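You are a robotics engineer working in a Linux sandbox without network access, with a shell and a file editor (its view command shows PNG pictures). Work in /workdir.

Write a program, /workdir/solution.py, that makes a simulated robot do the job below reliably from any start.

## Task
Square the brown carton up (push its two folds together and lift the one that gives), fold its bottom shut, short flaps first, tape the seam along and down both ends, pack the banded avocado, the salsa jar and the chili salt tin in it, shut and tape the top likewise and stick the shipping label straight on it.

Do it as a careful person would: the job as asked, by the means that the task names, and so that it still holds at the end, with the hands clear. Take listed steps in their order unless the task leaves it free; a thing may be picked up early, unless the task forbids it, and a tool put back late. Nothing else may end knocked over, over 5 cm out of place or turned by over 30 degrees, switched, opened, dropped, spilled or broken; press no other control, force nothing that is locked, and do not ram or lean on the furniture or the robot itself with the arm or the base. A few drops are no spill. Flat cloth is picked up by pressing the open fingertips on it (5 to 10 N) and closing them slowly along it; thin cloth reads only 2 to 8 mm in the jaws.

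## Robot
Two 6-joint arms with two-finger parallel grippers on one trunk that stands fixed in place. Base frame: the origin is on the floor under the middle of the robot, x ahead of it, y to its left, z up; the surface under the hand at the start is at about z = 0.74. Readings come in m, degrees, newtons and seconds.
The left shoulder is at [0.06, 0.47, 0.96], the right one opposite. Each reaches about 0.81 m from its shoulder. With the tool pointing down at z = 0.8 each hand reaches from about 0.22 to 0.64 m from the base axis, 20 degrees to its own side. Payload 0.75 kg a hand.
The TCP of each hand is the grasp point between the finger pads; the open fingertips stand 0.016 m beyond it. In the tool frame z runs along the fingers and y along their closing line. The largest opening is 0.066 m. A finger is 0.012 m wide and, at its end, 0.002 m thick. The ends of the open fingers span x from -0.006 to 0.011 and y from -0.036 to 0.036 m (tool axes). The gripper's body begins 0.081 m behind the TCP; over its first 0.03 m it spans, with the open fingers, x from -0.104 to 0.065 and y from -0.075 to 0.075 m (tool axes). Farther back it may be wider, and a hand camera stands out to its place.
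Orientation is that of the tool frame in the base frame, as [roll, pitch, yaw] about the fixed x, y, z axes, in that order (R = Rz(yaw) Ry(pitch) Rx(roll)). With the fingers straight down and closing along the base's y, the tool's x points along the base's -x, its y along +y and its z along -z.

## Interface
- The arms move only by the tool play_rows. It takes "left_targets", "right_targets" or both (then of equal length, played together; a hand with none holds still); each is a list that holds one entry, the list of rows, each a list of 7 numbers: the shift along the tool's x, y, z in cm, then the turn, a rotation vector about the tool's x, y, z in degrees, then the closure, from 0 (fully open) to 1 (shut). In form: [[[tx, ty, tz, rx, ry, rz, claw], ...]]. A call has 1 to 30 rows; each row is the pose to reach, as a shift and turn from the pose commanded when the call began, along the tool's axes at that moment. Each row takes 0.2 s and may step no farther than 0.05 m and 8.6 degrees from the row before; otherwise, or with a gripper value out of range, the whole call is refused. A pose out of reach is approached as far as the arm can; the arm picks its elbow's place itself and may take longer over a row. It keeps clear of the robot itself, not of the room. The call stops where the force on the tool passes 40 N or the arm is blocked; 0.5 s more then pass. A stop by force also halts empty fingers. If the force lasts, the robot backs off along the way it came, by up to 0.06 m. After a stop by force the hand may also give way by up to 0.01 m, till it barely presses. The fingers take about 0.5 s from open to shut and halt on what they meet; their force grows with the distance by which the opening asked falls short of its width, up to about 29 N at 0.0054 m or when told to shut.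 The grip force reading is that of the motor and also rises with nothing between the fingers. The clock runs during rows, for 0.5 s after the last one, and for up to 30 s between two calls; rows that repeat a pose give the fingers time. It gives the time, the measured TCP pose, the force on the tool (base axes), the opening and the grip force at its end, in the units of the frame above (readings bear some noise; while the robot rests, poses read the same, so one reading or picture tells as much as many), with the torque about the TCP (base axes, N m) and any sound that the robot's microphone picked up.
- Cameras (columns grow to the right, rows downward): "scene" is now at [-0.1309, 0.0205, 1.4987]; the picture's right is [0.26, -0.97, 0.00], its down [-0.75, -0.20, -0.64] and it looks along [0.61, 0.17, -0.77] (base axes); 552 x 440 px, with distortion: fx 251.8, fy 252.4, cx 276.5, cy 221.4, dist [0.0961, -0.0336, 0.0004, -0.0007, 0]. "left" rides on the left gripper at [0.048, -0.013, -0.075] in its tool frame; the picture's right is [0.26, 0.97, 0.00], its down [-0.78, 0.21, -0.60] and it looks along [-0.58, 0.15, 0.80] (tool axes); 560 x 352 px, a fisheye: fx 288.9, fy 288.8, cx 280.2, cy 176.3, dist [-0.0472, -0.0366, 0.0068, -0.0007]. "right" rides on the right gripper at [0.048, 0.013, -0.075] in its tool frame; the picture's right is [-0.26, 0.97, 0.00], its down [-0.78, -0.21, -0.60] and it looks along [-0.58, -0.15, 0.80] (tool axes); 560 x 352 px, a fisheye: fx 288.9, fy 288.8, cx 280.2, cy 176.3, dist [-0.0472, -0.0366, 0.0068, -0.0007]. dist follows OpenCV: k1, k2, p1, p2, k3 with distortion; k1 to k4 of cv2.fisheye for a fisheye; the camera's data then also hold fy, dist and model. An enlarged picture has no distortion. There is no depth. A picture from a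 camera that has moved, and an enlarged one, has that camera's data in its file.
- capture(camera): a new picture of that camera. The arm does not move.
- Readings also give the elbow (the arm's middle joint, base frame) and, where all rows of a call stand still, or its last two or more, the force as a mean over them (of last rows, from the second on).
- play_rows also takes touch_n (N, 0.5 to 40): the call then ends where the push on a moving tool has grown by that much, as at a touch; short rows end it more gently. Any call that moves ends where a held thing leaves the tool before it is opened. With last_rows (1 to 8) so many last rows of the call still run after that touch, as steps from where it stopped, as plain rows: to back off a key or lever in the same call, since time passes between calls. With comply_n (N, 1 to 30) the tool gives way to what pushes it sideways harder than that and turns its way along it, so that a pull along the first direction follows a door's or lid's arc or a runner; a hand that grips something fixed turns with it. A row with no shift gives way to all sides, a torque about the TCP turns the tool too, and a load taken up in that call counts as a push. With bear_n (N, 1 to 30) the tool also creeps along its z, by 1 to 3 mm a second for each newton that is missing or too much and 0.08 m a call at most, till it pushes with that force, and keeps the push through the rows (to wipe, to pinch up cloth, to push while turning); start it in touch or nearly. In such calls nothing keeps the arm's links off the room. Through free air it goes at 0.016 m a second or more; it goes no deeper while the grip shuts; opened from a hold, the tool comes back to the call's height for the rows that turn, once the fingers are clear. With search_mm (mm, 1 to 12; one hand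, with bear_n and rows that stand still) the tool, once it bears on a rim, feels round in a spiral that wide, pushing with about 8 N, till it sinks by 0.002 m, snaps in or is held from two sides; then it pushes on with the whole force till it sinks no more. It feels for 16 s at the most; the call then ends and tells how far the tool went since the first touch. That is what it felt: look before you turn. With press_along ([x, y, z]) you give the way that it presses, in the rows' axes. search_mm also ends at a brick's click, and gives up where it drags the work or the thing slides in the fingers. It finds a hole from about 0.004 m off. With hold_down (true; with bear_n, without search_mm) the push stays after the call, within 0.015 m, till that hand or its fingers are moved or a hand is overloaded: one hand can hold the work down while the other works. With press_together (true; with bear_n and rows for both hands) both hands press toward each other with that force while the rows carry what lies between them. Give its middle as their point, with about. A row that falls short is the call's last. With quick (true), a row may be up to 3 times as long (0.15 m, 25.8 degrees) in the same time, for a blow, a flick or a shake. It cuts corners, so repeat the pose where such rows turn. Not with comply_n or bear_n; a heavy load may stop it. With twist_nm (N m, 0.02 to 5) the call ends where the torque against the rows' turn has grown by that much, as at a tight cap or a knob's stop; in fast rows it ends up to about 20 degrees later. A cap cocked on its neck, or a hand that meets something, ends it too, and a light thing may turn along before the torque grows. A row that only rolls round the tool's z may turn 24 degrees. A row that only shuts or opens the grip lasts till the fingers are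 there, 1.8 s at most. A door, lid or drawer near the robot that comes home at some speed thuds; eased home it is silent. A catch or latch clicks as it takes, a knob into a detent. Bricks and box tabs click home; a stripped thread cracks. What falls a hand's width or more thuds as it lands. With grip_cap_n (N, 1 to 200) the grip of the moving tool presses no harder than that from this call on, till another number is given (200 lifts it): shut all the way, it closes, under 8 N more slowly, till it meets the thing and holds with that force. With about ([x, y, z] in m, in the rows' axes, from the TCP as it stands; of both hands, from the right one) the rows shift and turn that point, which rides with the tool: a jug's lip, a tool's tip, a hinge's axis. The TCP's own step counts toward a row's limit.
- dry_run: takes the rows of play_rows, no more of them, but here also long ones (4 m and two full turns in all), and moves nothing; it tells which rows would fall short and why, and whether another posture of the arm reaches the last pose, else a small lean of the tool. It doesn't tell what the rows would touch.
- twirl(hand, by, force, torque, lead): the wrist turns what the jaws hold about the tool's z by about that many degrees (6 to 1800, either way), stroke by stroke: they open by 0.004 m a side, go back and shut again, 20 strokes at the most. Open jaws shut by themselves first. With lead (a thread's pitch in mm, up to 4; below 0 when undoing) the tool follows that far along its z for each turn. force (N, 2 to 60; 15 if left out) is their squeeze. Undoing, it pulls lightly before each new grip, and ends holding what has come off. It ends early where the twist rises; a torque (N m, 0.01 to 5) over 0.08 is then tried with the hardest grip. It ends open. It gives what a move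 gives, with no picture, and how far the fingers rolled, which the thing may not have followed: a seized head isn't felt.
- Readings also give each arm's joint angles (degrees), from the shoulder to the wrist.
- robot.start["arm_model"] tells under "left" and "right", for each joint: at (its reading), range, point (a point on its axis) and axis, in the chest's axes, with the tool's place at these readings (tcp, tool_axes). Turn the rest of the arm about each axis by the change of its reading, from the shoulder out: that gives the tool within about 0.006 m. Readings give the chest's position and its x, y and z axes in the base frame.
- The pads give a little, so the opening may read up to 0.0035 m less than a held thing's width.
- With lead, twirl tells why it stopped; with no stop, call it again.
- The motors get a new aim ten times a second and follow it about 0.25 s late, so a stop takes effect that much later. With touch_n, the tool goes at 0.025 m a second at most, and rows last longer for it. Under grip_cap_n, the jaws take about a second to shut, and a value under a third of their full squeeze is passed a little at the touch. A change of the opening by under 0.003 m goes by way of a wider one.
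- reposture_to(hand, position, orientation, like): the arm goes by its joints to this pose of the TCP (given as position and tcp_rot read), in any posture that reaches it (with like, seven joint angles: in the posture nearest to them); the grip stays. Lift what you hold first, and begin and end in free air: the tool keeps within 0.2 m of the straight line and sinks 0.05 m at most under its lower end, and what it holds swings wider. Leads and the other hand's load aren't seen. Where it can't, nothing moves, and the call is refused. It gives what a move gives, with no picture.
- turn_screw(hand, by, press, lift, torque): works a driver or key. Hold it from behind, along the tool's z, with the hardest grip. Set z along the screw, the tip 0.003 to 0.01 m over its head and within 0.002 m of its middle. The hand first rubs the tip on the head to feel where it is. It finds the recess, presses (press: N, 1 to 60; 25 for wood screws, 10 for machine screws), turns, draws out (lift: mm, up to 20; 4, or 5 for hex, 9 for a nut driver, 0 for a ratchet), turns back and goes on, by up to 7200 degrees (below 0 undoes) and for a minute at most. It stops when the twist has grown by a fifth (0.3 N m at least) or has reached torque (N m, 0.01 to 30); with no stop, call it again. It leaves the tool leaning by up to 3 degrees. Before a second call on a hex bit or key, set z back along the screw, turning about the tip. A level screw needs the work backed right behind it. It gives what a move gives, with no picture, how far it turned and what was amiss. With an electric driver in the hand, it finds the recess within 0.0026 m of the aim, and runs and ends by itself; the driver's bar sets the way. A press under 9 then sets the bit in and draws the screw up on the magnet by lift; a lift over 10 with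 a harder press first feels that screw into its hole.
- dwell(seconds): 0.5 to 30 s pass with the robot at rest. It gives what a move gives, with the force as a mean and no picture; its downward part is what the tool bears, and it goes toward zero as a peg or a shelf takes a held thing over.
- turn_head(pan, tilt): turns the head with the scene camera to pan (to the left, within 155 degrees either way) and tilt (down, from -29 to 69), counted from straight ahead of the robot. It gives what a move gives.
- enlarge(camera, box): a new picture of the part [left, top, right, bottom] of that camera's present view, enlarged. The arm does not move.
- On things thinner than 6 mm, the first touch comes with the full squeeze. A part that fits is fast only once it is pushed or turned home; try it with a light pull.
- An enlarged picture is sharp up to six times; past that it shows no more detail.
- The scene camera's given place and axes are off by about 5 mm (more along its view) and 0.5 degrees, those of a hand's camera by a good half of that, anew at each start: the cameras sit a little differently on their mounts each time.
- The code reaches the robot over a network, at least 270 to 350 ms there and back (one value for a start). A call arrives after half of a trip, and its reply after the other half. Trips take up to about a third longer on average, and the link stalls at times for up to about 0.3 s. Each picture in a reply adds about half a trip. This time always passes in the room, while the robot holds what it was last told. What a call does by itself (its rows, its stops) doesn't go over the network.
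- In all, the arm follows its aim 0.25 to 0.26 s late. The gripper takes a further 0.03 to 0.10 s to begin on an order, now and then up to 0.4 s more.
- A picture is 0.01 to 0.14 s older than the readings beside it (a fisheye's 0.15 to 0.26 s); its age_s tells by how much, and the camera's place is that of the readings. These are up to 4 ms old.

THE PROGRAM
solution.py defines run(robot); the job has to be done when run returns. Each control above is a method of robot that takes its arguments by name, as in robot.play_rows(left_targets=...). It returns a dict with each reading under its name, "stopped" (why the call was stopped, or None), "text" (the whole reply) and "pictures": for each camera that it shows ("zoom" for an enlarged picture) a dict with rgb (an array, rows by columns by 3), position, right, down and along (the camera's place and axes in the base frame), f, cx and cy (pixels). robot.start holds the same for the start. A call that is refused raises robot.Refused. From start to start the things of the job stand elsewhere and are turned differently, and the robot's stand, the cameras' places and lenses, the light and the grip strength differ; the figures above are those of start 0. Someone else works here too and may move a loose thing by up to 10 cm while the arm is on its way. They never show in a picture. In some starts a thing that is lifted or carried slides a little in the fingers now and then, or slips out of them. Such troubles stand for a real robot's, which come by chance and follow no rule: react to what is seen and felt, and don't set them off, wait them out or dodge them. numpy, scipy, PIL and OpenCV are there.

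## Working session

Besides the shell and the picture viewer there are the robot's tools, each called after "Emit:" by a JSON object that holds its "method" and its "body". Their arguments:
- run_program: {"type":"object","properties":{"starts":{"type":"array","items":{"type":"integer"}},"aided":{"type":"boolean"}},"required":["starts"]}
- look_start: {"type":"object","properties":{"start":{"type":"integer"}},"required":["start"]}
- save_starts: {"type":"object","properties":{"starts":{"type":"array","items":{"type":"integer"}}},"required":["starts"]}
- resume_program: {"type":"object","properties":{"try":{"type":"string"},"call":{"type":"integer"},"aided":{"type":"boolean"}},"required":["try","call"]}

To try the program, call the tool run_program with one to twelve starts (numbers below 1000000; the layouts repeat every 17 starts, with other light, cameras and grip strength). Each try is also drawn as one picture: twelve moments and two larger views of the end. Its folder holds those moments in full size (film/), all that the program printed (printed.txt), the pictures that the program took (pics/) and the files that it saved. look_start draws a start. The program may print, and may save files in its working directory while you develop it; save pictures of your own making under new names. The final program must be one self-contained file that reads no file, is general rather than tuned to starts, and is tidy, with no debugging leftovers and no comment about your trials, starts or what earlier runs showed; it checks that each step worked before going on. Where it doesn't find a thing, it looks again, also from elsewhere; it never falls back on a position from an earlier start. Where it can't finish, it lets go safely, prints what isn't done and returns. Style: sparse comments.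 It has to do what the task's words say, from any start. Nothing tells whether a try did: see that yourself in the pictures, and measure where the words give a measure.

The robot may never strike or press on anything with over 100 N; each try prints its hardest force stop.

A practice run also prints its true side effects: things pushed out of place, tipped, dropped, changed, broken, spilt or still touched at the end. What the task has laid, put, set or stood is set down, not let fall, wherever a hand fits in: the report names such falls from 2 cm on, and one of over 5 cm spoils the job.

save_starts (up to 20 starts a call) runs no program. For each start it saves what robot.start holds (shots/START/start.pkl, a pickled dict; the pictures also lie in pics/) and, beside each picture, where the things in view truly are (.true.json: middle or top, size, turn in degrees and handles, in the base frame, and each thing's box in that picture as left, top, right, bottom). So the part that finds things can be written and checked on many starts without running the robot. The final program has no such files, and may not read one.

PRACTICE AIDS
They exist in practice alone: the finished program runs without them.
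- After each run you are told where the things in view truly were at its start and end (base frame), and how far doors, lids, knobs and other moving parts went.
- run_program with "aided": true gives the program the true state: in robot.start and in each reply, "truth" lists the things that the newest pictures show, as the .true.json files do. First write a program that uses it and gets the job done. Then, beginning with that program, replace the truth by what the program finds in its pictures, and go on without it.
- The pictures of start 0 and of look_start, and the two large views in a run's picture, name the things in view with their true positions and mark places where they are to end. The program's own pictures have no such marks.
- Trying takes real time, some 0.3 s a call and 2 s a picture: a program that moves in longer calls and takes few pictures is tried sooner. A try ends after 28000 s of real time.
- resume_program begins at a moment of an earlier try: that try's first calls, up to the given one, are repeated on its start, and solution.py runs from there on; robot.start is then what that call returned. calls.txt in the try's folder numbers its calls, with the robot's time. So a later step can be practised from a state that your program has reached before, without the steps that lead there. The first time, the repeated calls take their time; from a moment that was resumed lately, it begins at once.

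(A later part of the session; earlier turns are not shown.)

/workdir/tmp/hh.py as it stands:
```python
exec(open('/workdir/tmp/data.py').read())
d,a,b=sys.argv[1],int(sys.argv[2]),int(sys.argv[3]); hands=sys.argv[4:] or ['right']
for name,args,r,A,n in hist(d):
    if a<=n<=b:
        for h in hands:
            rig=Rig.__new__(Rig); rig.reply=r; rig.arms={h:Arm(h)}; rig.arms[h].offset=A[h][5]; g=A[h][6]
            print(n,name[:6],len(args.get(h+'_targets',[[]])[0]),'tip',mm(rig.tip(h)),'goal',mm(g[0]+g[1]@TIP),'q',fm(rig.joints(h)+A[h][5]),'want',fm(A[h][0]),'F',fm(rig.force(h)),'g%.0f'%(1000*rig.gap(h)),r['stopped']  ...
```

```bash
cd /workdir && grep -a -c 'left the tool' runs/*/log.txt | grep -v ':0'; for s in "50 88" "45 91" "56 113" "48 218"; do set -- $s; echo == $1; grep -a -B7 -A3 "#$2 " runs/081_start$1/log.txt | grep -av '  look' | cut -c1-150; python3 tmp/hh.py 081_start$1 $(($2-3)) $(($2+1)) | cut -c1-150; done
```

```text
runs/080_start35/log.txt:1
runs/081_start49/log.txt:2
== 50
  plan 9 (360,-260,750) -0.03
  feel True r(366,-274,756)e(-0,-1,0)F(3,2,5) C(373,-204,742) y-100 t0 w=2
  drag l(244,451,1024)e(-2,1,0)F(0,-1,-0) r(295,-469,1065)e(1,1,2)F(0,1,-6) C(367,-189,742) y-100 t0 w=2
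  plan 6 (362,-258,750) -0.03
  feel True l(363,-73,745)e(1,-2,0)F(9,-15,-2) C(367,-189,742) y-100 t0 w=2
   #88 stopped in row 2 (right hand): the force on the tool passed its limit at 40 N (the readings are from after the stop); the commanded pose is now
  feel True r(305,-436,748)e(0,-0,1)F(-2,1,-2) C(367,-189,742) y-100 t0 w=2
  feel True r(309,-414,748)e(0,0,1)F(5,-4,-8) C(370,-179,742) y-101 t0 w=2
  close_in l(362,-70,744)e(0,2,-0)F(-4,6,18) r(309,-414,748)e(0,0,1)F(5,-4,-8) C(370,-179,742) y-101 t0 w=2
85 play_r 0 tip (305,-436,752) goal (304,-435,753) q (-21,22,143,59,41,-66) want (-21,21,143,59,41,-66) F (-2,1,5) g11 
86 play_r 2 tip (305,-435,749) goal (304,-435,749) q (-21,22,143,60,41,-67) want (-21,22,143,60,40,-67) F (-3,0,4) g11 
87 play_r 2 tip (305,-436,747) goal (304,-435,745) q (-21,23,143,60,41,-67) want (-21,23,143,61,40,-68) F (-6,-3,20) g9 
88 play_r 2 tip (305,-436,748) goal (304,-435,741) q (-22,23,143,61,41,-68) want (-21,24,143,62,40,-70) F (-0,-0,6) g10 stopped in row 2 (right hand):
89 play_r 1 tip (305,-436,748) goal (305,-436,748) q (-22,23,143,60,41,-68) want (-22,23,143,61,41,-68) F (-2,1,-2) g11 
== 45
  plan 9 (370,-110,750) -0.03
  feel True r(341,-134,752)e(-2,-0,-0)F(1,1,12) C(364,-65,742) y-108 t0 w=2
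  drag l(245,451,1024)e(-2,1,0)F(1,-0,-1) r(292,-470,1064)e(-3,-0,2)F(4,0,4) C(391,-40,742) y-108 t0 w=2
  plan 7 (369,-108,750) -0.03
  feel True l(396,76,741)e(-0,-0,0)F(8,-7,-1) C(391,-40,742) y-108 t0 w=2
   #91 stopped in row 2 (right hand): the force on the tool passed its limit at 44 N (the readings are from after the stop); the commanded pose is now
  feel True r(285,-273,743)e(-0,0,0)F(-2,-5,5) C(391,-40,742) y-108 t0 w=2
  feel True r(293,-247,748)e(1,3,2)F(3,1,-8) C(396,-26,742) y-108 t0 w=2
  close_in l(396,81,741)e(1,3,-0)F(3,-2,20) r(293,-247,748)e(1,3,2)F(3,1,-8) C(396,-26,742) y-108 t0 w=2
88 play_r 2 tip (285,-273,748) goal (284,-274,749) q (22,20,151,119,30,-76) want (22,20,151,118,30,-76) F (-2,-2,5) g11 
89 play_r 2 tip (284,-273,745) goal (284,-274,745) q (22,21,151,120,30,-78) want (22,21,151,119,30,-78) F (-3,-1,6) g11 
90 play_r 2 tip (285,-273,743) goal (284,-274,741) q (22,22,151,121,31,-79) want (22,22,151,121,31,-79) F (-10,-9,21) g11 
91 play_r 2 tip (285,-273,743) goal (284,-274,737) q (22,22,151,122,32,-81) want (22,23,151,122,31,-81) F (-2,-2,8) g10 stopped in row 2 (right hand):
92 play_r 1 tip (285,-273,743) goal (285,-273,743) q (22,22,151,122,32,-81) want (22,22,151,122,32,-81) F (-2,-5,5) g11 
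== 56
  plan 4 (370,-260,750) -0.03
  feel True r(484,-274,755)e(1,-1,0)F(8,3,1) C(495,-203,742) y-104 t0 w=2
  drag l(244,451,1024)e(-2,1,-0)F(0,0,-0) r(296,-471,1065)e(2,-1,3)F(-0,1,-5) C(394,-195,742) y-110 t0 w=2
  feel True l(409,-131,755)e(-1,-0,-0)F(6,-12,0) C(392,-191,742) y-109 t0 w=2
   #113 stopped in row 2 (right hand): the force on the tool passed its limit at 45 N (the readings are from after the stop); the commanded pose is no
  feel True r(339,-393,750)e(-0,0,0)F(4,1,9) C(394,-190,745) y-109 t2 w=2
  drag l(290,471,1061)e(-5,2,-1)F(5,0,2) r(293,-470,1064)e(-2,-0,1)F(-1,1,-5) C(385,-182,742) y-88 t0 w=2
110 play_r 2 tip (337,-394,754) goal (342,-393,757) q (15,13,141,1,16,-1) want (15,13,141,0,16,-0) F (-2,0,6) g0 
111 play_r 2 tip (337,-394,752) goal (342,-393,753) q (15,14,141,1,16,-1) want (15,14,141,0,15,-0) F (-6,-1,14) g0 
112 play_r 2 tip (338,-394,750) goal (342,-393,749) q (15,14,141,1,15,-2) want (15,15,141,0,15,-0) F (-6,-1,24) g0 
113 play_r 2 tip (339,-393,750) goal (342,-393,745) q (15,14,141,2,14,-2) want (15,16,141,0,14,-0) F (-5,-1,17) g1 stopped in row 2 (right hand): the 
114 play_r 2 tip (339,-393,750) goal (339,-393,750) q (15,14,141,1,15,-2) want (15,14,141,2,14,-2) F (4,1,9) g0 
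== 48
  feel True l(376,115,741)e(1,-1,0)F(6,-6,-6) C(393,8,742) y-79 t0 w=2
  feel True r(445,-246,744)e(-0,-0,0)F(8,2,-5) C(393,8,742) y-79 t0 w=2
  feel True r(441,-228,747)e(-1,0,1)F(9,-2,-6) C(392,16,742) y-79 t0 w=2
  close_in l(374,117,741)e(-0,1,0)F(-0,1,28) r(441,-228,747)e(-1,0,1)F(9,-2,-6) C(392,16,742) y-79 t0 w=2
  lift8 l(374,122,741)e(-0,5,-0)F(0,2,17) r(438,-221,765)e(-3,4,-0)F(10,-10,-7) C(391,21,747) y-80 t3 w=2
  lift34 l(375,123,741)e(1,6,-0)F(-6,17,-1) r(444,-210,825)e(7,-7,1)F(3,-15,-2) C(394,24,765) y-79 t13 w=2
   #218 stopped in row 8 (right hand): the arm was blocked (hand on something outside); the commanded pose is now the measured one
  lift90 l(381,120,750)e(0,0,0)F(-1,1,2) r(456,-204,860)e(0,0,0)F(0,-0,4) C(403,17,753) y-77 t4 w=2
  overbend l(291,472,1066)e(-3,3,3)F(1,-0,1) r(434,-179,941)e(1,2,6)F(1,1,-5) C(402,17,742) y-77 t0 w=2
  open_flat True
215 play_r 3 tip (441,-226,748) goal (442,-228,746) q (17,39,102,51,48,-32) want (16,39,101,50,48,-32) F (1,-14,-5) g9 
216 play_r 9 tip (438,-221,765) goal (441,-225,765) q (17,36,102,49,49,-30) want (17,37,101,49,50,-29) F (10,-10,-7) g9 
217 play_r 10 tip (444,-210,825) goal (437,-203,824) q (19,29,100,45,53,-20) want (20,29,100,45,54,-19) F (3,-15,-2) g9 
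218 play_r 16 tip (456,-204,860) goal (422,-128,886) q (19,26,98,42,55,-13) want (30,26,92,41,57,-3) F (0,-0,4) g11 stopped in row 8 (right hand): the
219 play_r 4 tip (408,-114,873) goal (421,-123,886) q (32,27,93,41,56,-3) want (30,26,92,40,57,-2) F (-7,-5,1) g11 
```

```bash
cd /workdir && cat src/50_scene.py src/70_flip.py src/75_goods.py
```

```text
# ---------------------------------------------------------------- what is where

WORK_X, WORK_YAW = 0.395, -32
PLATFORM = Block(vec(-0.11, 0, 0.415), np.eye(3), (0.6, 2, 0.83))
LEAFLET = Block(vec(0.78, -0.2, 0.83), turn(Y * 25), (0.2, 0.7, 0.34))


class Scene:
    def __init__(self, rig, eye):
        self.rig, self.eye, self.things, self.carton = rig, eye, known_things(), None
        self.wood = wood_tone(eye.look(vec(WORK_X, -0.17, TABLE), 0.5))
        self.work = self.gun = self.gun_home = None

    def floor(self, place):
        return TRAY_FLOOR if self.things['tray'].blocks()[0].distance(vec(*place[:2], TRAY_FLOOR)) < 0 else TABLE

    def look_for(self, name, near, reach):
        """Whether the thing shows within reach of near; only then is its known place changed."""
        thing = copy.copy(self.things[name])
        thing.search(self.eye.look(vec(*near[:2], thing.height), 0.85 * reach + thing.radius), self.wood, near, reach)
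        if thing.score < 0.25:
            return False
        if name in GOODS:
            thing.height = self.floor(thing.place) + GRASPS[name].rest
        thing.refine(self.eye.look(thing.place, thing.radius + 0.04), self.wood)
        if thing.score < (0.3 if name == 'tray' else 0.45):
            return False
        self.things[name] = thing
        return True

    def find(self, name, near=None, reach=0.12):
        """Looks again with the arms out of the way and over a wider field if the thing does not show."""
        near = self.things[name].place if near is None else near
        if not self.look_for(name, near, reach):
            self.rig.park(*(h for h in HANDS if not self.rig.arms[h].load[0]))
            if not (self.look_for(name, near, reach) or self.look_for(name, near, reach + 0.15)):
                raise Failed(f'the {name} was not found')
        return self.things[name]

    def table_end(self):
        """How far to the right the wood goes on; a wall may stand beyond."""
        points = lattice((300, 420), (-620, -880), (1000 * TABLE,) * 2).reshape(-1, 9, 3)
        view = self.eye.look(points.mean((0, 1)), 0.2)
        redness = np.sort(sample(tones(view.rgb)[..., 1], view.project(points), cv2.BORDER_CONSTANT), 1)[:, -3]
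        return points[np.argmax(np.r_[redness[:-1] < self.wood[1] - 0.06, True]), 0, 1]

    def survey(self):
        self.rig.side = self.table_end() + 0.01
        self.find('tray', vec(0.42, 0.15), 0.25)
        for name in GOODS:
            self.find(name, self.things['tray'].place, 0.15)
        self.find('label', vec(0.55, 0.1), 0.25)
        self.find('tape gun', vec(0.45, -0.45), 0.22)
        self.find('flat carton', vec(0.43, -0.17), 0.22)

    def moved(self, name, by=0.005):
        before = self.things[name]
        self.look_for(name, before.place, 0.12)
        now = self.things[name]
        return norm(now.place - before.place) > by or abs(wrap(now.yaw - before.yaw, now.period)) > 7

    def expect(self, carton):
        self.carton, self.rig.tallest = carton, carton.block()
        return carton

    def fitted(self, carton, reach, skew, *guesses):
        """The carton as it fits a new picture best, with its flaps as expected or as in one of the guesses."""
        view, fits = self.eye.look(carton.block().centre, 0.14 + 2 * reach), []
        for guess in ({}, *guesses):
            fits.append(copy.copy(carton))
            fits[-1].flaps = {**carton.flaps, **guess}
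            fits[-1].fit(view, reach, skew)
        return max(fits, key=lambda fit: fit.score + 0.015 * (fit is fits[0]))

    def sees_carton(self, *guesses, reach=0.015, skew=2):
        """Looks over a wider field if the carton is not where it was expected."""
        best = self.fitted(self.carton, reach, skew, *guesses)
        poor = 0.385 if best.lowest(*FLAPS) > 85 else 0.42
        for reach in (0.035, 0.06, 0.08):
            if best.score < poor + 0.05:
                rough = self.fitted(self.carton, reach, 4, *guesses)
                rough.flaps = self.carton.flaps
                best = max(best, self.fitted(rough, 0.015, 3, *guesses), key=lambda fit: fit.score)
        if best.score > poor:
            self.carton.__dict__.update(best.__dict__)
            self.expect(self.carton)
        return best.score > poor

    def measure(self, *guesses, **field):
        if not self.sees_carton(*guesses, **field):
            raise Failed('the carton was not found')
        return self.carton

    def obstacles(self, *but):
        things = [thing for name, thing in self.things.items() if name not in but and thing.place is not None]
        beyond = Block(vec(0.5, self.rig.side - 0.1, 1), np.eye(3), (2, 0.2, 2))
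        blocks = [block for thing in things for block in thing.blocks()] + [PLATFORM, LEAFLET, beyond]
        return blocks + [self.carton.block()] if self.carton and 'carton' not in but else blocks


def clearance(points, blocks):
    return min(block.distance(points).min() for block in blocks)


def ease(hand, way):
    """How far (degrees or mm, whichever is less) the arm stays from its limits on way."""
    slack = 1000 * (0.6 - max(stretch(hand, *pose[:2]) for pose in way))
    return slack if slack < 0 else min(slack, posture(hand, way)[1])


def easiest(hand, ways, enough=6):
    """The first of ways that leaves the arm enough room, or else the one that leaves it most."""
    return max(ways, key=lambda way: min(enough, ease(hand, way)))


def work_room(scene, place, *but):
    """Distance from the carton, standing at place, to the nearest other thing."""
    walls = lattice((-104, 104), (-74, 74), (20, 20)) @ rz(WORK_YAW).T + place + Z * TABLE
    return clearance(walls, scene.obstacles('carton', 'flat carton', *but))


def work_place(scene):
    """The place for the standing carton that suits both arms best and leaves room beside the tray and the feeder."""
    places = [vec(WORK_X - 0.4 * aside, -0.17 - aside, 0) for aside in np.arange(0, 0.051, 0.005)]
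    return max(places, key=lambda place: min(0.019, work_room(scene, place, 'tape gun')))


# ---------------------------------------------------------------- turning the carton

def resting_height(angle, foot=HALF_DEPTH + FLAP):
    """Height of the walls' middle when the carton leans by angle from standing on an end that is foot below."""
    return TABLE + foot * cos(angle) + HALF_WIDTH * sin(angle)


def carried(grasp, frames):
    """The hand's poses while the thing that it holds goes through the frames (origin, axes)."""
    (p, R), (c0, M0) = grasp[:2], frames[0]
    return [(c + M @ M0.T @ (p - c0), M @ M0.T @ R) for c, M in frames]


def lay_way(carton, place, swerve):
    """Round the far end to the right long flap, then with the carton to its side."""
    start = carton.at(0, 0, -HALF_DEPTH)
    p, R, *_ = at_tip(carton.at(END - 0.025, -WIDTH / 2 - 0.0015) * vec(1, 1, 0) + Z * (TABLE + 0.028),
                      tool(carton.yaw + 180, 57))
    frames = [(start, rz(carton.yaw))]
    for angle, part in ((4, 0), (12, 0.3), (25, 0.6), (45, 0.85), (60, 1), (75, 1), (90, 1)):
        c = (start + (place - start) * part) * vec(1, 1, 0) + Z * (resting_height(angle) + 0.012)
        frames.append((c, rz(carton.yaw + (-90 - carton.yaw) * part) @ turn(-X * angle)))
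    before = p + R @ TIP - R[:, 2] * 0.042
    return [at_tip(before - carton.n * 0.06 + Z * 0.04, rz(-25) @ R, 0.024), at_tip(before, rz(-swerve) @ R)] \
        + carried((p, R), frames)


def lay_on_side(scene, place):
    """Takes the upturned carton by the end of a long flap on which it stands, and lays it down, mouth to the robot."""
    rig, carton = scene.rig, scene.carton
    for _ in range(4):
        way = easiest('right', [lay_way(carton, place, swerve) for swerve in (0, 5, 10, 15)], 8)
        rig.enter('left', [steady_pose(carton, 0.02)])
        rig.move(left=steady_pose(carton, 0, 12), step=0.006)
        rig.enter('right', way)
        rig.move(right=way[1], step=0.015)
        rig.settle('right')
        rig.move(right=(*way[2], None, -carton.u * 3), step=0.006)
        if rig.pinch('right') > 0.001 and norm(rig.lag('right')) < 0.012:
            rig.park('left')
            rig.move(right=way[3:], step=0.015, swing=4)
            rig.shift('right', -Z * 0.012, step=0.004)
            rig.release('right', 0.02)
            rig.shift('right', -Y * 0.05, step=0.01)
            scene.expect(Carton(vec(place[0] - HALF_DEPTH, place[1], TABLE + HALF_WIDTH), -90, WALL + 0.001, lying=True))
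            rig.park('right')
            return scene.measure(reach=0.025)
        rig.release('right', 0.024)
        rig.move(right=way[1::-1], step=0.015)
        rig.park(*HANDS)
        scene.measure()
    raise Failed('the carton could not be taken by its flap')


def stand_way(centre, yaw, place, foot, facing=WORK_YAW):
    """For the carton on its side: takes the upper flap that points to the robot and swings it upright."""
    u, v = rz(yaw)[:, 0], rz(yaw)[:, 1]
    hinge, way = centre - v * HALF_DEPTH + Z * (HALF_WIDTH - 0.002), []
    for angle in range(0, 91, 15):
        part, swing = min(1, angle / 30), rz((facing - yaw) * max(0, angle - 30) / 60)
        c = (centre + (place - centre) * part) * vec(1, 1, 0) + Z * (resting_height(90 - angle, foot) + 0.02 * part)
        R = tool(yaw + 90, 66 * (1 - angle / 90), -90)
        way.append(at_tip(c + swing @ (turn(-u * angle) @ (hinge - centre) - R[:, 2] * 0.025), swing @ R)[:2])
    return way


def stand_up(scene, place):
    """Stands the lying carton up at a place, with the end that faced the robot on top."""
    rig = scene.rig
    for _ in range(3):
        carton = scene.carton
        facing = WORK_YAW - np.clip(0.3 * carton.skew, -4, 0)
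        way = stand_way(carton.centre + carton.n * HALF_DEPTH, carton.yaw, place, carton.depth - HALF_DEPTH, facing)
        p, R = way[0]
        rig.enter('right', [(p - carton.n * 0.065 - Z * 0.004, R, JAWS)] + way)
        rig.move(right=(p - Z * 0.004,))
        rig.move(right=(p, R, 0), rows=5)
        rig.move(right=(), rows=2)
        if rig.gap('right') > 0.001:
            rig.move(right=way[1:])
            rig.shift('right', -Z * 0.017, step=0.004)
            rig.release('right', 0.03)
            scene.expect(Carton(place + Z * (TABLE + carton.depth), facing, carton.depth)).skew = carton.skew - 5 * (carton.depth > WALL + 0.01)
            rig.park('right')
            return scene.measure(reach=0.02, skew=5)
        rig.release('right')
        rig.shift('right', -carton.n * 0.065)
        rig.park('right')
        scene.measure(reach=0.025, skew=4)
    raise Failed('the carton could not be stood up')


def turn_bottom_up(scene):
    stand_up(scene, scene.work)


def turn_over(scene):
    """Leaves the carton on its taped bottom, far enough from the tray for the right hand to work in between."""
    lay_on_side(scene, vec(WORK_X, min(scene.work[1] - 0.01, -0.18), 0))
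    stand_up(scene, vec(WORK_X, min(scene.work[1], scene.things['tray'].place[1] - 0.36), 0))


# ---------------------------------------------------------------- the goods

# rest: height of the thing's place over its floor; down: from there to the fingertips; slot: along, across, azimuth, tilt.
Grasp = namedtuple('Grasp', 'rest down width force mass slot')
GRASPS = {'tin': Grasp(0.032, 0.009, 0.048, 15, 0.06, (-0.035, 0.037, 115, 25)),
          'avocado': Grasp(0.027, 0.002, 0.054, 9, 0.13, (-0.002, -0.021, -75, 25)),
          'jar': Grasp(0.066, 0.01, 0.044, 18, 0.15, (0.034, 0.036, 65, 25))}


def standing_ways(scene, name, place, yaw, tilt):
    """Ways down to a good at place on which the hand stays clear of the rest, each with its clearance in mm."""
    tip, blocks = place - Z * GRASPS[name].down, scene.obstacles(name) + [TABLE_TOP]
    for azimuth in (yaw, yaw + 180) if name == 'avocado' else range(0, 360, 20):
        R = tool(azimuth, tilt)
        way = [at_tip(tip + Z * up, R)[:2] for up in (0.07, 0.035, 0)]
        room = 1000 * clearance(np.vstack([hand_points(*pose) for pose in way]), blocks)
        if room > 3:
            yield room, way


def across_way(hand, a, b, height):
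    """From over the pose a to over b; the hand turns the way round that its wrist allows."""
    ahead = heading((a[0] + b[0]) / 2 - SHOULDER[hand])
    by = wrap(heading(b[1][:, 2]) - ahead) - wrap(heading(a[1][:, 2]) - ahead)
    return [within_reach(hand, vec(*(a[0] + t * (b[0] - a[0]))[:2], height), rz(t * by) @ a[1]) for t in (0, 0.5, 1)], abs(by)


def best_carry(scene, hand, name, tilt, targets, height):
    """The best ways down to the good, across at height and down to one of the targets, as (rating, pick, across, put)."""
    good, best = scene.things[name], (0, None, None, None)
    targets = [(room, put) for room, put in targets if ease(hand, put) > 4]
    for room, pick in standing_ways(scene, name, good.place, good.yaw, tilt) if targets else ():
        for space, put in targets if ease(hand, pick) > 4 else ():
            across, turned = across_way(hand, pick[0], put[0], height)
            rating = min(room, space, ease(hand, pick[::-1] + across + put), 15) - turned / 100
            best = max(best, (rating, pick, across, put), key=lambda option: option[0])
    return best


def packing_way(carton, name):
    """The hand enters in the middle between the short flaps and goes sideways only once it is past their edges."""
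    grasp = GRASPS[name]
    along, across, azimuth, tilt = grasp.slot
    middle = FLAP * (sin(carton.flaps['near']) - sin(carton.flaps['far'])) / 2
    entry = carton.at(middle + 0.1 * sin(tilt) * cos(azimuth), across)
    slot = carton.at(along, across) * vec(1, 1, 0) + Z * (TABLE + max(0.008 + grasp.rest - grasp.down, 0.036))
    R = tool(carton.yaw + azimuth, tilt)
    return [at_tip(tip, R)[:2] for tip in (entry + Z * 0.03, entry - Z * 0.016, slot)]


def plan_packing(scene, name):
    height = scene.carton.centre[2] + FLAP + 0.035 + GRASPS[name].rest
    return best_carry(scene, 'right', name, GRASPS[name].slot[3], [(15, packing_way(scene.carton, name))], height)


def plan_relay(scene, name):
    """The left hand's way with the good to a free spot from which the right hand can pack it."""
    good, tray, blocks = scene.things[name], scene.things['tray'].blocks()[0], scene.obstacles(name, 'tray')
    front = (tray.centre - np.abs(tray.axes) @ tray.half)[0] + 0.035
    spots = lattice((1000 * front, 480), (-80, 160), (1000 * TRAY_FLOOR,) * 2)[::2]
    for spot in sorted(spots, key=lambda spot: norm(spot[:2] - vec(0.33, 0.03))):
        if rim_distance(tray, spot) < good.radius * 0.7 + 0.012 or clearance(spot, blocks) < good.radius + 0.012:
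            continue
        place = vec(*spot[:2], scene.floor(spot) + GRASPS[name].rest)
        for yaw in (90, 70, 110, 50, 30) if name == 'avocado' else (0,):
            trial = copy.copy(scene)
            trial.things = {**scene.things, name: copy.copy(good)}
            trial.things[name].place, trial.things[name].yaw = place, yaw
            for tilt in (25, 40, 52) if plan_packing(trial, name)[0] > 7 else ():
                plan = best_carry(scene, 'left', name, tilt, standing_ways(scene, name, place + Z * 0.001, yaw, tilt),
                                  TABLE + 0.1 + GRASPS[name].rest)
                if plan[0] > 5:
                    return plan, trial.things[name]
    raise Failed(f'there is no way to bring the {name} to the carton')


def rim_distance(tray, spot):
    return abs((np.abs((spot - tray.centre) @ tray.axes) - tray.half)[:2].max() + 0.005)


def pick_up(scene, hand, name, pick, across, put):
    """Tells whether the good has arrived over the place for it."""
    rig, grasp = scene.rig, GRASPS[name]
    rig.enter(hand, [(*across[0], JAWS)] + pick + across + put)
    if scene.moved(name):
        return False
    rig.move(**{hand: pick[1]})
    rig.settle(hand)
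    rig.move(**{hand: pick[2]}, step=0.007)
    rig.move(**{hand: (None, None, 0)}, rows=3, grip_cap_n=grasp.force)
    rig.move(**{hand: ()}, rows=5)
    rig.arms[hand].load = (grasp.mass, TIP)
    if rig.holds(hand, grasp.width) and rig.move(**{hand: pick[1]}, step=0.008) \
            and rig.move(**{hand: across}, step=0.02, swing=5) and rig.holds(hand, grasp.width):
        return True
    if rig.holds(hand, grasp.width):
        rig.move(**{hand: across[:1] + pick}, step=0.012)
    let_go(rig, hand, JAWS, [(rig.goal(hand)[0] + Z * 0.06,)])
    return False


def lower(rig, hand, put):
    """Tells whether the hand got all the way down."""
    rig.move(**{hand: put[:1]}, step=0.012)
    rig.settle(hand)
    return rig.move(**{hand: put[1:]}, step=0.006) and rig.lag(hand)[2] > -0.008


def let_go(rig, hand, gap, way):
    rig.release(hand, gap)
    rig.move(**{hand: way}, step=0.012, grip_cap_n=200)
    rig.rise(hand)


def relay(scene, name):
    (_, pick, across, put), laid = plan_relay(scene, name)
    if pick_up(scene, 'left', name, pick, across, put):
        lower(scene.rig, 'left', put)
        let_go(scene.rig, 'left', JAWS, put[-2::-1])
        scene.things[name] = laid
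    scene.rig.park('left')


def lower_into_carton(scene, name):
    rig = scene.rig
    over = rig.goal('right')
    for attempt in range(3):
        put = packing_way(scene.measure(), name)
        if lower(rig, 'right', put) or attempt == 2:
            break
        rig.move(right=put[-2::-1] + [over], step=0.012)
    let_go(rig, 'right', min(JAWS, GRASPS[name].width + 0.012), put[-2::-1])


def pack(scene, name):
    for _ in range(6):
        scene.find(name)
        rating, *ways = plan_packing(scene, name)
        if rating < 4:
            relay(scene, name)
        elif pick_up(scene, 'right', name, *ways):
            lower_into_carton(scene, name)
            scene.things[name].place = None
            return
        else:
            scene.rig.park('right')
    raise Failed(f'the {name} could not be packed')


def pack_goods(scene):
    for name in GOODS:
        pack(scene, name)
    scene.rig.park('right')
```

```bash
cd /workdir && grep -a -B5 -A6 'left the tool' runs/080_start35/log.txt | cut -c1-190; grep -a 'lift34' runs/079*/log.txt runs/08*/log.txt | sed 's/runs.//;s/.log.txt//' | cut -c1-150
```

```text
  carton (367,-200,843) y-33.6 s-0.6 (90,90,90,90) 0.46  |  kt=90 w=89 rt=90 lt=90 ft=90 kb=90
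  tape_shows True
MARK tape_top call 523 t 1248 18:37:38
  carton (367,-199,843) y-33.6 s-0.6 (90,90,90,90) 0.44  |  kt=90 w=89 rt=90 lt=90 ft=90 kb=90
  look label (592,28,815) y-16 0.65 err(11,8) y-0
   #535 stopped in row 4 (left hand): the held thing left the tool; the commanded pose is now the measured one
  pinch 0.0 l(553,40,830)e(2,-2,5)F(-1,2,-0) C(397,-145,792) y-34 t90 ft=90 fb=90 lt=90 lb=90 w=89 kt=90 kb=90
  seat 0.97 sw0->-0.7 (3,-0,-3) yaw -75.5 ('(401,-73,944)', -82.0, 42) gap 0.0
  feel True r(379,-182,849)e(0,-0,-0)F(7,6,-1) C(397,-145,792) y-34 t90 ft=90 lt=90 kt=90 w=89 lb=90 fb=90 kb=90
  carton (355,-189,843) y-32.7 s-1.0 (90,90,90,90) 0.45  |  kt=90 rt=90 w=89 lt=90 ft=90 kb=90
MARK stick_label call 568 t 1346 18:39:51
ALL DONE
079_start2:  lift34 l(346,68,743)e(-1,5,-0)F(-9,17,1) r(448,-256,823)e(3,-8,-0)F(4,-13,-3) C(376,-31,760) y-72 t10 w=10
079_start4:  lift34 l(359,-56,743)e(-0,3,1)F(-10,20,2) r(492,-351,823)e(-3,4,1)F(15,-10,0) C(379,-165,742) y-64 t0 w=37
079_start7:  lift34 l(376,-75,741)e(4,4,0)F(-2,13,3) r(319,-386,826)e(-1,3,3)F(-4,-8,-3) C(388,-188,745) y-101 t2 w=36
079_start8:  lift34 l(384,-60,743)e(13,10,-0)F(-2,18,-0) r(310,-392,825)e(0,-1,1)F(-3,-12,-4) C(389,-168,765) y-104 t13 w=2
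080_start34:  lift34 l(420,84,744)e(4,8,-0)F(-1,13,-2) r(429,-257,824)e(5,-6,-1)F(1,-15,-3) C(446,-19,764) y-91 t13 w=3
080_start35:  lift34 l(330,-79,743)e(0,3,1)F(-1,9,-1) r(384,-399,826)e(-2,7,2)F(10,-10,-1) C(370,-186,742) y-82 t0 w=38
080_start37:  lift34 l(331,116,741)e(0,3,1)F(-6,14,1) r(348,-205,825)e(-1,6,2)F(-0,-9,-3) C(368,8,742) y-90 t0 w=38
081_start43:  lift34 l(337,-84,741)e(2,2,0)F(-0,6,2) r(382,-404,825)e(-1,5,1)F(7,-10,0) C(382,-185,742) y-83 t0 w=38
081_start45:  lift34 l(407,95,742)e(10,12,1)F(-2,16,-4) r(306,-221,826)e(5,-1,3)F(-3,-13,-2) C(407,-10,764) y-108 t12 w=3
081_start46:  lift34 l(354,-88,739)e(1,3,-0)F(-7,23,2) r(315,-408,823)e(-1,6,1)F(-2,-8,-2) C(369,-198,742) y-98 t0 w=38
081_start47:  lift34 l(365,-42,741)e(-1,5,0)F(-12,23,4) r(486,-343,820)e(-4,4,-1)F(12,-11,0) C(408,-141,742) y-68 t0 w=36
081_start48:  lift34 l(375,123,741)e(1,6,-0)F(-6,17,-1) r(444,-210,825)e(7,-7,1)F(3,-15,-2) C(394,24,765) y-79 t13 w=2
081_start48:  lift34 l(375,126,741)e(-1,4,-1)F(-11,18,3) r(456,-197,822)e(9,-12,-1)F(6,-15,-3) C(397,28,768) y-76 t11 w=2
081_start48:  lift34 l(374,124,741)e(2,5,0)F(-9,18,1) r(447,-189,826)e(-3,8,4)F(2,-12,2) C(395,23,742) y-77 t0 w=39
081_start49:  lift34 l(314,-90,742)e(1,2,1)F(-1,9,1) r(368,-408,824)e(-2,5,1)F(8,-10,-0) C(362,-191,743) y-82 t0 w=38
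081_start50:  lift34 l(379,-57,745)e(15,10,1)F(-4,20,-4) r(316,-388,827)e(3,-2,2)F(-4,-12,-4) C(384,-165,766) y-103 t13 w=2
081_start56:  lift34 l(327,-74,744)e(2,5,0)F(-6,19,1) r(379,-393,826)e(-3,7,3)F(8,-9,-1) C(371,-174,742) y-82 t0 w=38
```

```bash
cd /workdir && cat src/40_sight.py src/80_label.py
```

```text
# ---------------------------------------------------------------- finding things by their colours

# Bounds of brightness, red over green and green over blue, as logarithms relative to the table's wood.
TONES = {'card': ((-0.1, 0.44), (-0.135, -0.05), (-0.26, -0.04)),
         'tray': ((-0.2, 0.9), (-0.25, -0.11), (-0.32, 0)),
         'yellow': ((-0.9, 0.8), (-0.2, 0.3), (0.42, 4)),
         'gold': ((-0.8, 0.4), (-0.2, -0.02), (0.08, 0.5)),
         'peel': ((-3, -0.2), (-0.8, -0.23), (-0.36, 0.7)),
         'red': ((-2, 0.4), (0.45, 3), (-0.7, -0.05)),
         'tape': ((-1.6, 0.3), (0.05, 0.35), (0.2, 1.1)),
         'white': ((0.35, 2), (-0.42, -0.19), (-0.62, -0.28)),
         'slate': ((-3, 0), (-0.8, -0.24), (-1, -0.4)),
         'shade': ((-3, -0.05), (-0.3, 0.2), (-0.4, 0.3))}


def tones(rgb):
    level = np.log(cv2.GaussianBlur(rgb, (0, 0), 0.8) + 8)
    return np.stack([level.mean(-1), level[..., 0] - level[..., 1], level[..., 1] - level[..., 2]], -1)


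def wood_tone(view):
    """The table is the most strongly coloured of the large surfaces in front of the robot."""
    seen = sample(tones(view.rgb), view.project(lattice((300, 620), (-620, 320), (740, 740))))
    colour = seen[:, 1] + seen[:, 2]
    low, high = np.percentile(colour, (60, 88))
    return np.median(seen[(colour > low) & (colour < high)], 0)


def likeness(view, wood, name):
    low, high = np.array(TONES[name]).T + wood
    tone = tones(view.rgb)
    return np.clip(np.minimum(tone - low, high - tone) / vec(0.2, 0.04, 0.08) + 0.5, 0, 1).min(-1).astype(np.float32)


def cuboid(*spans):
    return np.stack(np.meshgrid(*spans), -1).reshape(-1, 3) / 1000


def drum(radius, heights, x=0, y=0):
    return np.array([(x + radius * cos(a), y + radius * sin(a), z) for a in range(0, 360, 15) for z in heights]) / 1000


class Thing:
    """Something that lies on the table, made of convex parts (corners, tone, weight) about its place."""

    def __init__(self, name, height, parts, period=360):
        self.name, self.height, self.parts, self.period = name, height, parts, period
        self.radius = max(np.linalg.norm(corners, axis=1).max() for corners, _, weight in parts if weight)
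        self.place, self.yaw, self.score = None, 0, 0

    def blocks(self):
        blocks = []
        for corners, _, _ in self.parts:
            low, high = np.r_[corners.min(0)[:2], TABLE - self.place[2]], corners.max(0)
            size = high - low + 0.004
            blocks.append(Block(self.place + rz(self.yaw) @ (low + high) / 2, rz(self.yaw), size,
                                size[:2].min() / 2 if len(corners) > 8 else 0.004))
        return blocks

    def match(self, view, wood, near, reach, yaws, pitch):
        """Tries every place within reach of near and every yaw; the parts must show and stand out from round them."""
        near, rim = vec(near[0], near[1], self.height), max(2, int(0.008 / pitch))
        half = int(1.2 * self.radius / pitch) + rim + 2
        ticks = np.arange(-half - int(reach / pitch), half + int(reach / pitch) + 1) * pitch
        pixels = view.project(near + np.stack(np.meshgrid(ticks, ticks, 0.0), -1)[:, :, 0])
        parts = [part for part in self.parts if part[2]]
        plans = {tone: sample(likeness(view, wood, tone), pixels, cv2.BORDER_CONSTANT) for _, tone, _ in parts}
        self.score = -1
        for yaw in yaws:
            total = 0
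            for corners, tone, weight in parts:
                outline = (view.lift(view.project(near + corners @ rz(yaw).T), self.height) - near)[:, :2] / pitch + half
                inside = np.zeros((2 * half + 1,) * 2, np.uint8)
                cv2.fillConvexPoly(inside, cv2.convexHull(np.int32(outline * 16)), 255, cv2.LINE_AA, 4)
                ring = cv2.dilate(inside, cv2.getStructuringElement(cv2.MORPH_ELLIPSE, (2 * rim + 1,) * 2)) - inside
                kernel = np.float32(inside / inside.sum() - 0.7 * ring / ring.sum())
                total = total + weight * cv2.matchTemplate(plans[tone], kernel, cv2.TM_CCORR)
            _, score, _, (i, j) = cv2.minMaxLoc(total)
            if score > self.score:
                self.score, self.yaw, self.place = score, wrap(yaw), near + vec(ticks[i + half], ticks[j + half], 0)

    def search(self, view, wood, near, reach):
        self.match(view, wood, near, reach, np.arange(0, self.period, min(15, 1 / self.radius)), self.radius / 30 + 0.001)

    def refine(self, view, wood):
        for reach, steps in ((0.012, np.arange(-12, 13, 3)), (0.004, np.arange(-2, 2.1, 0.5))):
            self.match(view, wood, self.place, reach, self.yaw + (steps if self.period > 1 else vec(0)),
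                       min(0.001, self.radius / 80))


def egg():
    """The avocado, with its widest section at x = 0."""
    rings = [((47 if a < 90 else 36) * cos(a), 27 * sin(a)) for a in range(0, 181, 15)]
    return np.array([(x, r * cos(a), r * sin(a)) for x, r in rings for a in range(0, 360, 20)]) / 1000


GOODS = ('tin', 'avocado', 'jar')
TRAY_FLOOR, LABEL_HEIGHT = TABLE + 0.005, TABLE + 0.075


def known_things():
    return {thing.name: thing for thing in (
        Thing('flat carton', TABLE + 0.01, [(cuboid((-170, 170), (-120, 120), (0,)), 'card', 0.85)]
              + [(cuboid((-33, -26), (52 * s, 118 * s), (0,)), 'shade', 0.075) for s in (-1, 1)]),
        Thing('tray', TABLE + 0.013, [(cuboid((-100, 100), (-80, 80), (-8, 0)), 'tray', 1)], 180),
        Thing('avocado', TRAY_FLOOR + 0.027, [(egg(), 'peel', 1.2), (cuboid((-6, 6), (-14, 14), (25,)), 'peel', -0.15)]),
        Thing('jar', TRAY_FLOOR + 0.066, [(drum(21.5, (0,)), 'gold', 1), (drum(22, (-32,)), 'yellow', -0.5),
                                          (drum(25, (-14,)), 'red', 0)], 1),
        Thing('tin', TRAY_FLOOR + 0.032, [(drum(24, (-32, 0)), 'yellow', 1)], 1),
        Thing('label', LABEL_HEIGHT, [(cuboid((-57, 57), (-38, 38), (0,)), 'white', 0.7),
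                                      (cuboid((-31, 82), (-60, 60), (-70, 0)), 'slate', 0.3)]),
        Thing('tape gun', TABLE + 0.029, [(cuboid((-153, -33), (-28.5, -6.5), (-18, 18)), 'red', 0.45),
                                          (drum(36, (25,), 33.5, 7.5), 'red', 0.35),
                                          (drum(55, (-24, 24), 33.5, 7.5), 'tape', 0.2),
                                          (cuboid((85, 153), (-62, -25), (-29, 29)), 'slate', 0)]))}


# ---------------------------------------------------------------- the label

LABEL_LENGTH, LABEL_WIDTH, LABEL_BITE, LABEL_ACROSS = 0.114, 0.076, 0.014, 0.022


def label_way(label, carton, roll, swerve, slip=np.zeros(3)):
    """To the end of the label in the feeder and to the camera; then its free end touches down and the fingers swing round it."""
    grasp, show, laying = (R @ turn(Y * swerve) for R in (tool(label.yaw, 65, roll), tool(-75, 80, roll + 35),
                                                          tool(carton.yaw, 63, roll)))
    along, end = rz(label.yaw)[:, 0], carton.at(LABEL_LENGTH / 2, LABEL_ACROSS, CARD) - laying @ slip
    bite = label.place - along * (LABEL_LENGTH / 2 - LABEL_BITE)
    arc = ((39, 0.092, 0.03), (39, 0.092, 0.012), (36, 0.092, 0), (25, 0.093, 0), (13, 0.094, 0), (3, 0.094, 0))
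    return [at_tip(bite - along * 0.04 + Z * 0.01, grasp, 0.024), at_tip(bite, grasp), at_tip(vec(WORK_X, -0.03, 0.95), show)] \
        + [at_tip(end + (Z * sin(a) - carton.u * cos(a)) * r + Z * over, laying) for a, r, over in arc]


def label_seat(view, p, R, swerve):
    """The hand's swerve from the label's length and the label's slip in the fingers, from the edges of the held end."""
    level, size = cv2.morphologyEx(tones(view.rgb)[..., 0], cv2.MORPH_CLOSE, np.ones((13, 13))), view.metres_per_pixel(p)
    edges = [(X * side * x - Z * LABEL_BITE, -Z) for side in (-1, 1) for x in np.linspace(0.016, 0.036, 8)] \
        + [(X * side * LABEL_WIDTH / 2 + Z * z, X * side) for side in (-1, 1) for z in np.linspace(-0.012, 0.014, 8)]
    points, normals = np.array(edges).transpose(1, 0, 2)

    def score(tried, scale):
        image = cv2.GaussianBlur(level, (0, 0), 0.5 * scale / size)
        turns = Rotation.from_rotvec(tried[:, :1] * Y, degrees=True).as_matrix()
        inner, outer = (sample(image, view.project(p + ((points + normals * s) @ turns + tried[:, None, 1:] + TIP) @ R.T))
                        for s in (-scale, scale))
        return np.tanh((inner - outer) / 0.4).mean(1)

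    x, value = anneal(score, vec(swerve, 0, 0, 0), vec(6, 0.004, 0.0004, 0.003), (0.003, 0.002, 0.0015, 0.001, 0.001))
    return value, x[0], x[1:]


def take_label(scene):
    """Pinches the end that stands out of the feeder and draws the label off; gives the way on which to lay it."""
    rig, carton = scene.rig, scene.carton
    for _ in range(4):
        label = scene.find('label')
        roll, swerve = max(((roll, swerve) for swerve in (0, 6, -6, 12, -12, 18, -18) for roll in (-90, 90)),
                           key=lambda hold: min(8, ease('left', label_way(label, carton, *hold))))
        way = label_way(label, carton, roll, swerve)
        rig.enter('left', way)
        rig.settle('left')
        rig.move(left=way[1], step=0.008)
        rig.settle('left')
        p, back = way[1][0] + Z * 0.005, -rz(label.yaw)[:, 0]
        rig.move(left=(p, None, 0.011), rows=4)
        rig.pinch('left')
        rig.move(left=[(p + back * b + Z * up,) for b, up in ((0.02, 0.002), (0.06, 0.012), (0.1, 0.03), (0.1, 0.08))]
                 + way[2:3], step=0.01)
        value, *seat = label_seat(scene.eye.look(rig.tip('left'), 0.08), *rig.pose('left'), swerve)
        if value > 0.45:
            return label_way(label, carton, roll, *seat)[3:]
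        if not scene.look_for('label', label.place, 0.12):
            return way[3:]
        rig.park('left')
    raise Failed('the label could not be taken from the feeder')


def stick_label(scene):
    rig, carton = scene.rig, scene.measure()
    way, R = take_label(scene), tool(carton.yaw + 110, 30)
    rig.move(left=way[:2], step=0.02)
    rig.settle('left')
    rig.move(left=way[2:], step=0.005)
    rig.enter('right', [at_tip(carton.at(along, LABEL_ACROSS, 0.02), R, 0) for along in (0, 0.05, -0.05)])
    rig.settle('right')
    rig.feel('right', -Z, 5, 0.04)
    p = rig.goal('right')[0]

    def dab(*places):
        for along in places:
            down = p + carton.u * along
            rig.move(right=[(rig.goal('right')[0] + Z * 0.01,), (down + Z * 0.01,), (down, None, None, -Z * 5)], rows=2)

    dab(0.017, 0.034, 0.05, 0)
    rig.move(left=(rig.goal('left')[0] + Z * 0.003, None, 0.008), rows=4)
    rig.shift('left', -carton.u * 0.036, step=0.004)
    rig.shift('left', Z * 0.05 - carton.u * 0.03)
    rig.park('left')
    dab(-0.017, -0.034, -0.05)
    rig.shift('right', Z * 0.02, step=0.01)
    rig.park('right')
    carton = scene.measure()
    label = Thing('label', carton.centre[2] + CARD, [(cuboid((-57, 57), (-38, 38), (0,)), 'white', 1)], 180)
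    label.search(scene.eye.look(carton.centre, 0.15), scene.wood, carton.centre, 0.05)
    if label.score < 0.4 or abs(wrap(label.yaw - carton.yaw, 180)) > 15:
        raise Failed('the label does not lie straight on the carton')
```

```bash
cd /workdir && for d in runs/079_start* runs/08[01]_start*; do grep -a 'close_in\|lift8\|lift90' $d/log.txt | sed "s/^/${d:5:3}_${d:14}/" | cut -c1-135; done
```

```text
079_2  close_in l(347,63,743)e(-1,1,0)F(-3,4,27) r(449,-274,745)e(-3,-1,0)F(10,-1,-4) C(376,-37,742) y-72 t0 w=2
079_2  lift8 l(345,69,743)e(-1,5,-0)F(-1,3,17) r(445,-267,763)e(-6,3,-2)F(8,-10,-6) C(374,-32,747) y-73 t3 w=2
079_2  lift90 l(354,24,776)e(-3,-5,1)F(6,-6,-5) r(413,-172,881)e(-8,4,-4)F(-6,-6,2) C(386,-84,742) y-71 t0 w=96
079_4  close_in l(360,-60,743)e(-1,2,-0)F(1,-2,26) r(506,-378,743)e(-0,1,-1)F(14,-4,-5) C(380,-167,742) y-64 t0 w=2
079_4  lift8 l(358,-55,742)e(-2,5,0)F(1,-1,20) r(500,-372,762)e(-4,4,-1)F(15,-12,-6) C(377,-163,742) y-65 t0 w=10
079_4  lift90 l(375,-92,770)e(0,1,-5)F(8,-13,-7) r(457,-278,879)e(-6,9,-4)F(12,0,-1) C(399,-207,742) y-64 t0 w=97
079_7  close_in l(373,-80,741)e(2,2,-0)F(1,0,25) r(312,-413,746)e(-3,3,1)F(5,-3,-7) C(384,-191,745) y-101 t2 w=2
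079_7  lift8 l(375,-74,741)e(2,5,0)F(4,-5,19) r(313,-407,767)e(-2,5,2)F(3,-11,-6) C(386,-185,751) y-101 t1 w=2
079_7  lift90 l(366,-111,759)e(-1,4,-14)F(14,-14,-8) r(331,-310,887)e(-1,4,2)F(-6,-4,10) C(379,-226,751) y-100 t6 w=96
079_8  close_in l(369,-72,743)e(1,3,-0)F(2,-3,25) r(305,-417,746)e(0,-0,1)F(3,-5,-7) C(377,-183,742) y-102 t0 w=2
079_8  lift8 l(375,-64,743)e(4,6,-0)F(4,-5,17) r(302,-405,766)e(-3,7,1)F(3,-7,-7) C(380,-174,748) y-103 t3 w=2
079_8  lift90 l(348,-115,773)e(-16,-9,-3)F(10,-14,-7) r(321,-313,882)e(-2,3,-4)F(-6,-4,2) C(356,-232,742) y-100 t0 w=98
080_34  close_in l(416,76,744)e(-1,2,0)F(-0,2,29) r(424,-275,746)e(-1,-0,0)F(10,-3,-4) C(440,-30,742) y-91 t0 w=2
080_34  lift8 l(418,83,744)e(2,7,0)F(4,-1,17) r(418,-266,764)e(-7,6,-2)F(4,-9,-6) C(440,-22,747) y-92 t3 w=2
080_34  lift90 l(408,33,775)e(-9,-7,-3)F(8,-7,-6) r(416,-168,882)e(-7,7,-5)F(-8,-5,3) C(430,-80,742) y-90 t0 w=98
080_35  close_in l(329,-82,743)e(-1,1,-0)F(1,-2,26) r(390,-429,746)e(0,-0,0)F(9,-5,-4) C(369,-188,742) y-81 t0 w=2
080_35  lift8 l(329,-77,743)e(-0,5,0)F(1,-0,18) r(386,-423,765)e(-3,5,-1)F(9,-13,-6) C(368,-183,746) y-82 t2 w=5
080_35  lift90 l(330,-123,775)e(-6,-4,-1)F(9,-13,-6) r(369,-327,883)e(-4,4,-4)F(9,-2,-0) C(370,-234,743) y-80 t0 w=94
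080_37  close_in l(330,112,740)e(-2,1,0)F(-3,4,32) r(350,-236,744)e(-1,-0,0)F(8,-1,-4) C(368,6,742) y-89 t0 w=2
080_37  lift8 l(330,117,740)e(-0,4,0)F(2,0,19) r(348,-230,765)e(-2,3,1)F(6,-9,-8) C(368,10,748) y-90 t3 w=2
080_37  lift90 l(327,71,772)e(-5,-5,-2)F(6,-6,-7) r(338,-133,877)e(-7,2,-7)F(-6,-6,1) C(358,-43,742) y-89 t0 w=96
081_43  close_in l(336,-86,741)e(-1,0,0)F(0,-1,28) r(386,-434,745)e(-0,0,0)F(9,-5,-6) C(381,-186,742) y-82 t0 w=2
081_43  lift8 l(336,-82,741)e(0,4,-0)F(2,-1,20) r(384,-428,764)e(-2,3,-0)F(9,-14,-5) C(381,-182,746) y-83 t2 w=5
081_43  lift90 l(332,-126,768)e(-9,-4,-6)F(9,-15,-6) r(367,-329,882)e(-5,5,-3)F(9,-2,-1) C(380,-231,742) y-81 t0 w=95
081_45  close_in l(396,81,741)e(1,3,-0)F(3,-2,20) r(293,-247,748)e(1,3,2)F(3,1,-8) C(396,-26,742) y-108 t0 w=2
081_45  lift8 l(402,91,741)e(4,7,0)F(5,-2,12) r(297,-234,771)e(2,7,6)F(2,-4,-7) C(401,-16,748) y-108 t3 w=2
081_45  lift90 l(383,40,781)e(-3,-8,7)F(9,-3,-6) r(326,-145,888)e(1,3,3)F(-5,-6,6) C(382,-68,762) y-108 t12 w=105
081_46  close_in l(353,-91,739)e(-1,1,0)F(4,-6,28) r(312,-438,743)e(-2,0,0)F(5,-7,-6) C(368,-200,742) y-98 t0 w=2
081_46  lift8 l(354,-88,739)e(1,3,-0)F(4,-5,20) r(311,-433,765)e(-2,3,3)F(4,-12,-6) C(369,-197,746) y-98 t2 w=6
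081_46  lift90 l(330,-135,765)e(-18,-8,-7)F(11,-18,-6) r(320,-336,881)e(-5,2,-2)F(-5,-3,1) C(352,-249,744) y-94 t1 w=96
081_47  close_in l(366,-48,741)e(-2,1,-0)F(1,-1,25) r(498,-372,743)e(-2,-0,-0)F(14,-4,-4) C(410,-145,742) y-68 t0 w=2
081_47  lift8 l(365,-42,741)e(-2,5,0)F(2,-2,21) r(494,-363,759)e(-5,4,-4)F(12,-12,-5) C(407,-139,742) y-68 t0 w=8
081_47  lift90 l(379,-80,765)e(-1,1,-8)F(9,-11,-6) r(453,-267,878)e(-8,10,-5)F(10,-1,1) C(423,-185,742) y-68 t0 w=97
081_48  close_in l(374,117,741)e(-0,1,0)F(-0,1,28) r(441,-228,747)e(-1,0,1)F(9,-2,-6) C(392,16,742) y-79 t0 w=2
081_48  lift8 l(374,122,741)e(-0,5,-0)F(0,2,17) r(438,-221,765)e(-3,4,-0)F(10,-10,-7) C(391,21,747) y-80 t3 w=2
081_48  lift90 l(381,120,750)e(0,0,0)F(-1,1,2) r(456,-204,860)e(0,0,0)F(0,-0,4) C(403,17,753) y-77 t4 w=2
081_48  close_in l(376,121,741)e(0,3,0)F(-2,4,27) r(450,-211,744)e(-3,3,-0)F(7,0,-4) C(396,21,745) y-78 t2 w=2
081_48  lift8 l(375,125,741)e(-1,4,-0)F(1,0,16) r(448,-206,762)e(-4,2,-2)F(7,-11,-6) C(395,25,750) y-78 t1 w=2
081_48  close_in l(372,118,741)e(0,1,0)F(0,0,26) r(457,-222,744)e(-1,0,0)F(9,-1,-4) C(394,18,742) y-77 t0 w=2
081_48  lift8 l(372,124,741)e(-0,5,-0)F(-1,4,19) r(451,-215,763)e(-5,4,-1)F(12,-11,-6) C(393,24,742) y-77 t0 w=9
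081_48  lift90 l(376,75,776)e(-5,-8,2)F(6,-6,-6) r(421,-116,878)e(-12,7,-6)F(-6,-7,2) C(396,-36,742) y-77 t0 w=100
081_49  close_in l(313,-91,741)e(0,1,0)F(1,-4,27) r(375,-437,745)e(0,0,0)F(8,-6,-3) C(361,-191,742) y-81 t0 w=2
081_49  lift8 l(312,-87,741)e(-0,4,-0)F(2,-3,20) r(371,-431,764)e(-4,4,0)F(8,-12,-6) C(360,-188,744) y-82 t1 w=7
081_49  lift90 l(313,-130,767)e(-6,-3,-7)F(8,-14,-7) r(351,-333,882)e(-6,4,-2)F(9,-2,-2) C(360,-236,743) y-81 t1 w=93
081_50  close_in l(362,-70,744)e(0,2,-0)F(-4,6,18) r(309,-414,748)e(0,0,1)F(5,-4,-8) C(370,-179,742) y-101 t0 w=2
081_50  lift8 l(371,-61,744)e(6,6,0)F(7,-7,10) r(309,-403,769)e(-1,6,2)F(4,-7,-9) C(376,-171,748) y-102 t3 w=2
081_50  lift90 l(347,-114,784)e(-12,-11,6)F(12,-16,-6) r(323,-308,885)e(-2,3,-2)F(-7,-3,2) C(352,-235,744) y-98 t1 w=99
081_56  close_in l(325,-79,744)e(-0,2,-0)F(1,-2,23) r(385,-425,745)e(-2,0,0)F(9,-6,-6) C(369,-177,742) y-81 t0 w=2
081_56  lift8 l(324,-72,744)e(-0,6,-0)F(3,-3,15) r(385,-417,766)e(-2,5,1)F(8,-12,-5) C(369,-171,746) y-81 t2 w=5
081_56  lift90 l(328,-116,776)e(-3,-2,-1)F(9,-13,-6) r(365,-320,883)e(-3,5,-2)F(9,-2,-1) C(372,-221,742) y-80 t0 w=94
```

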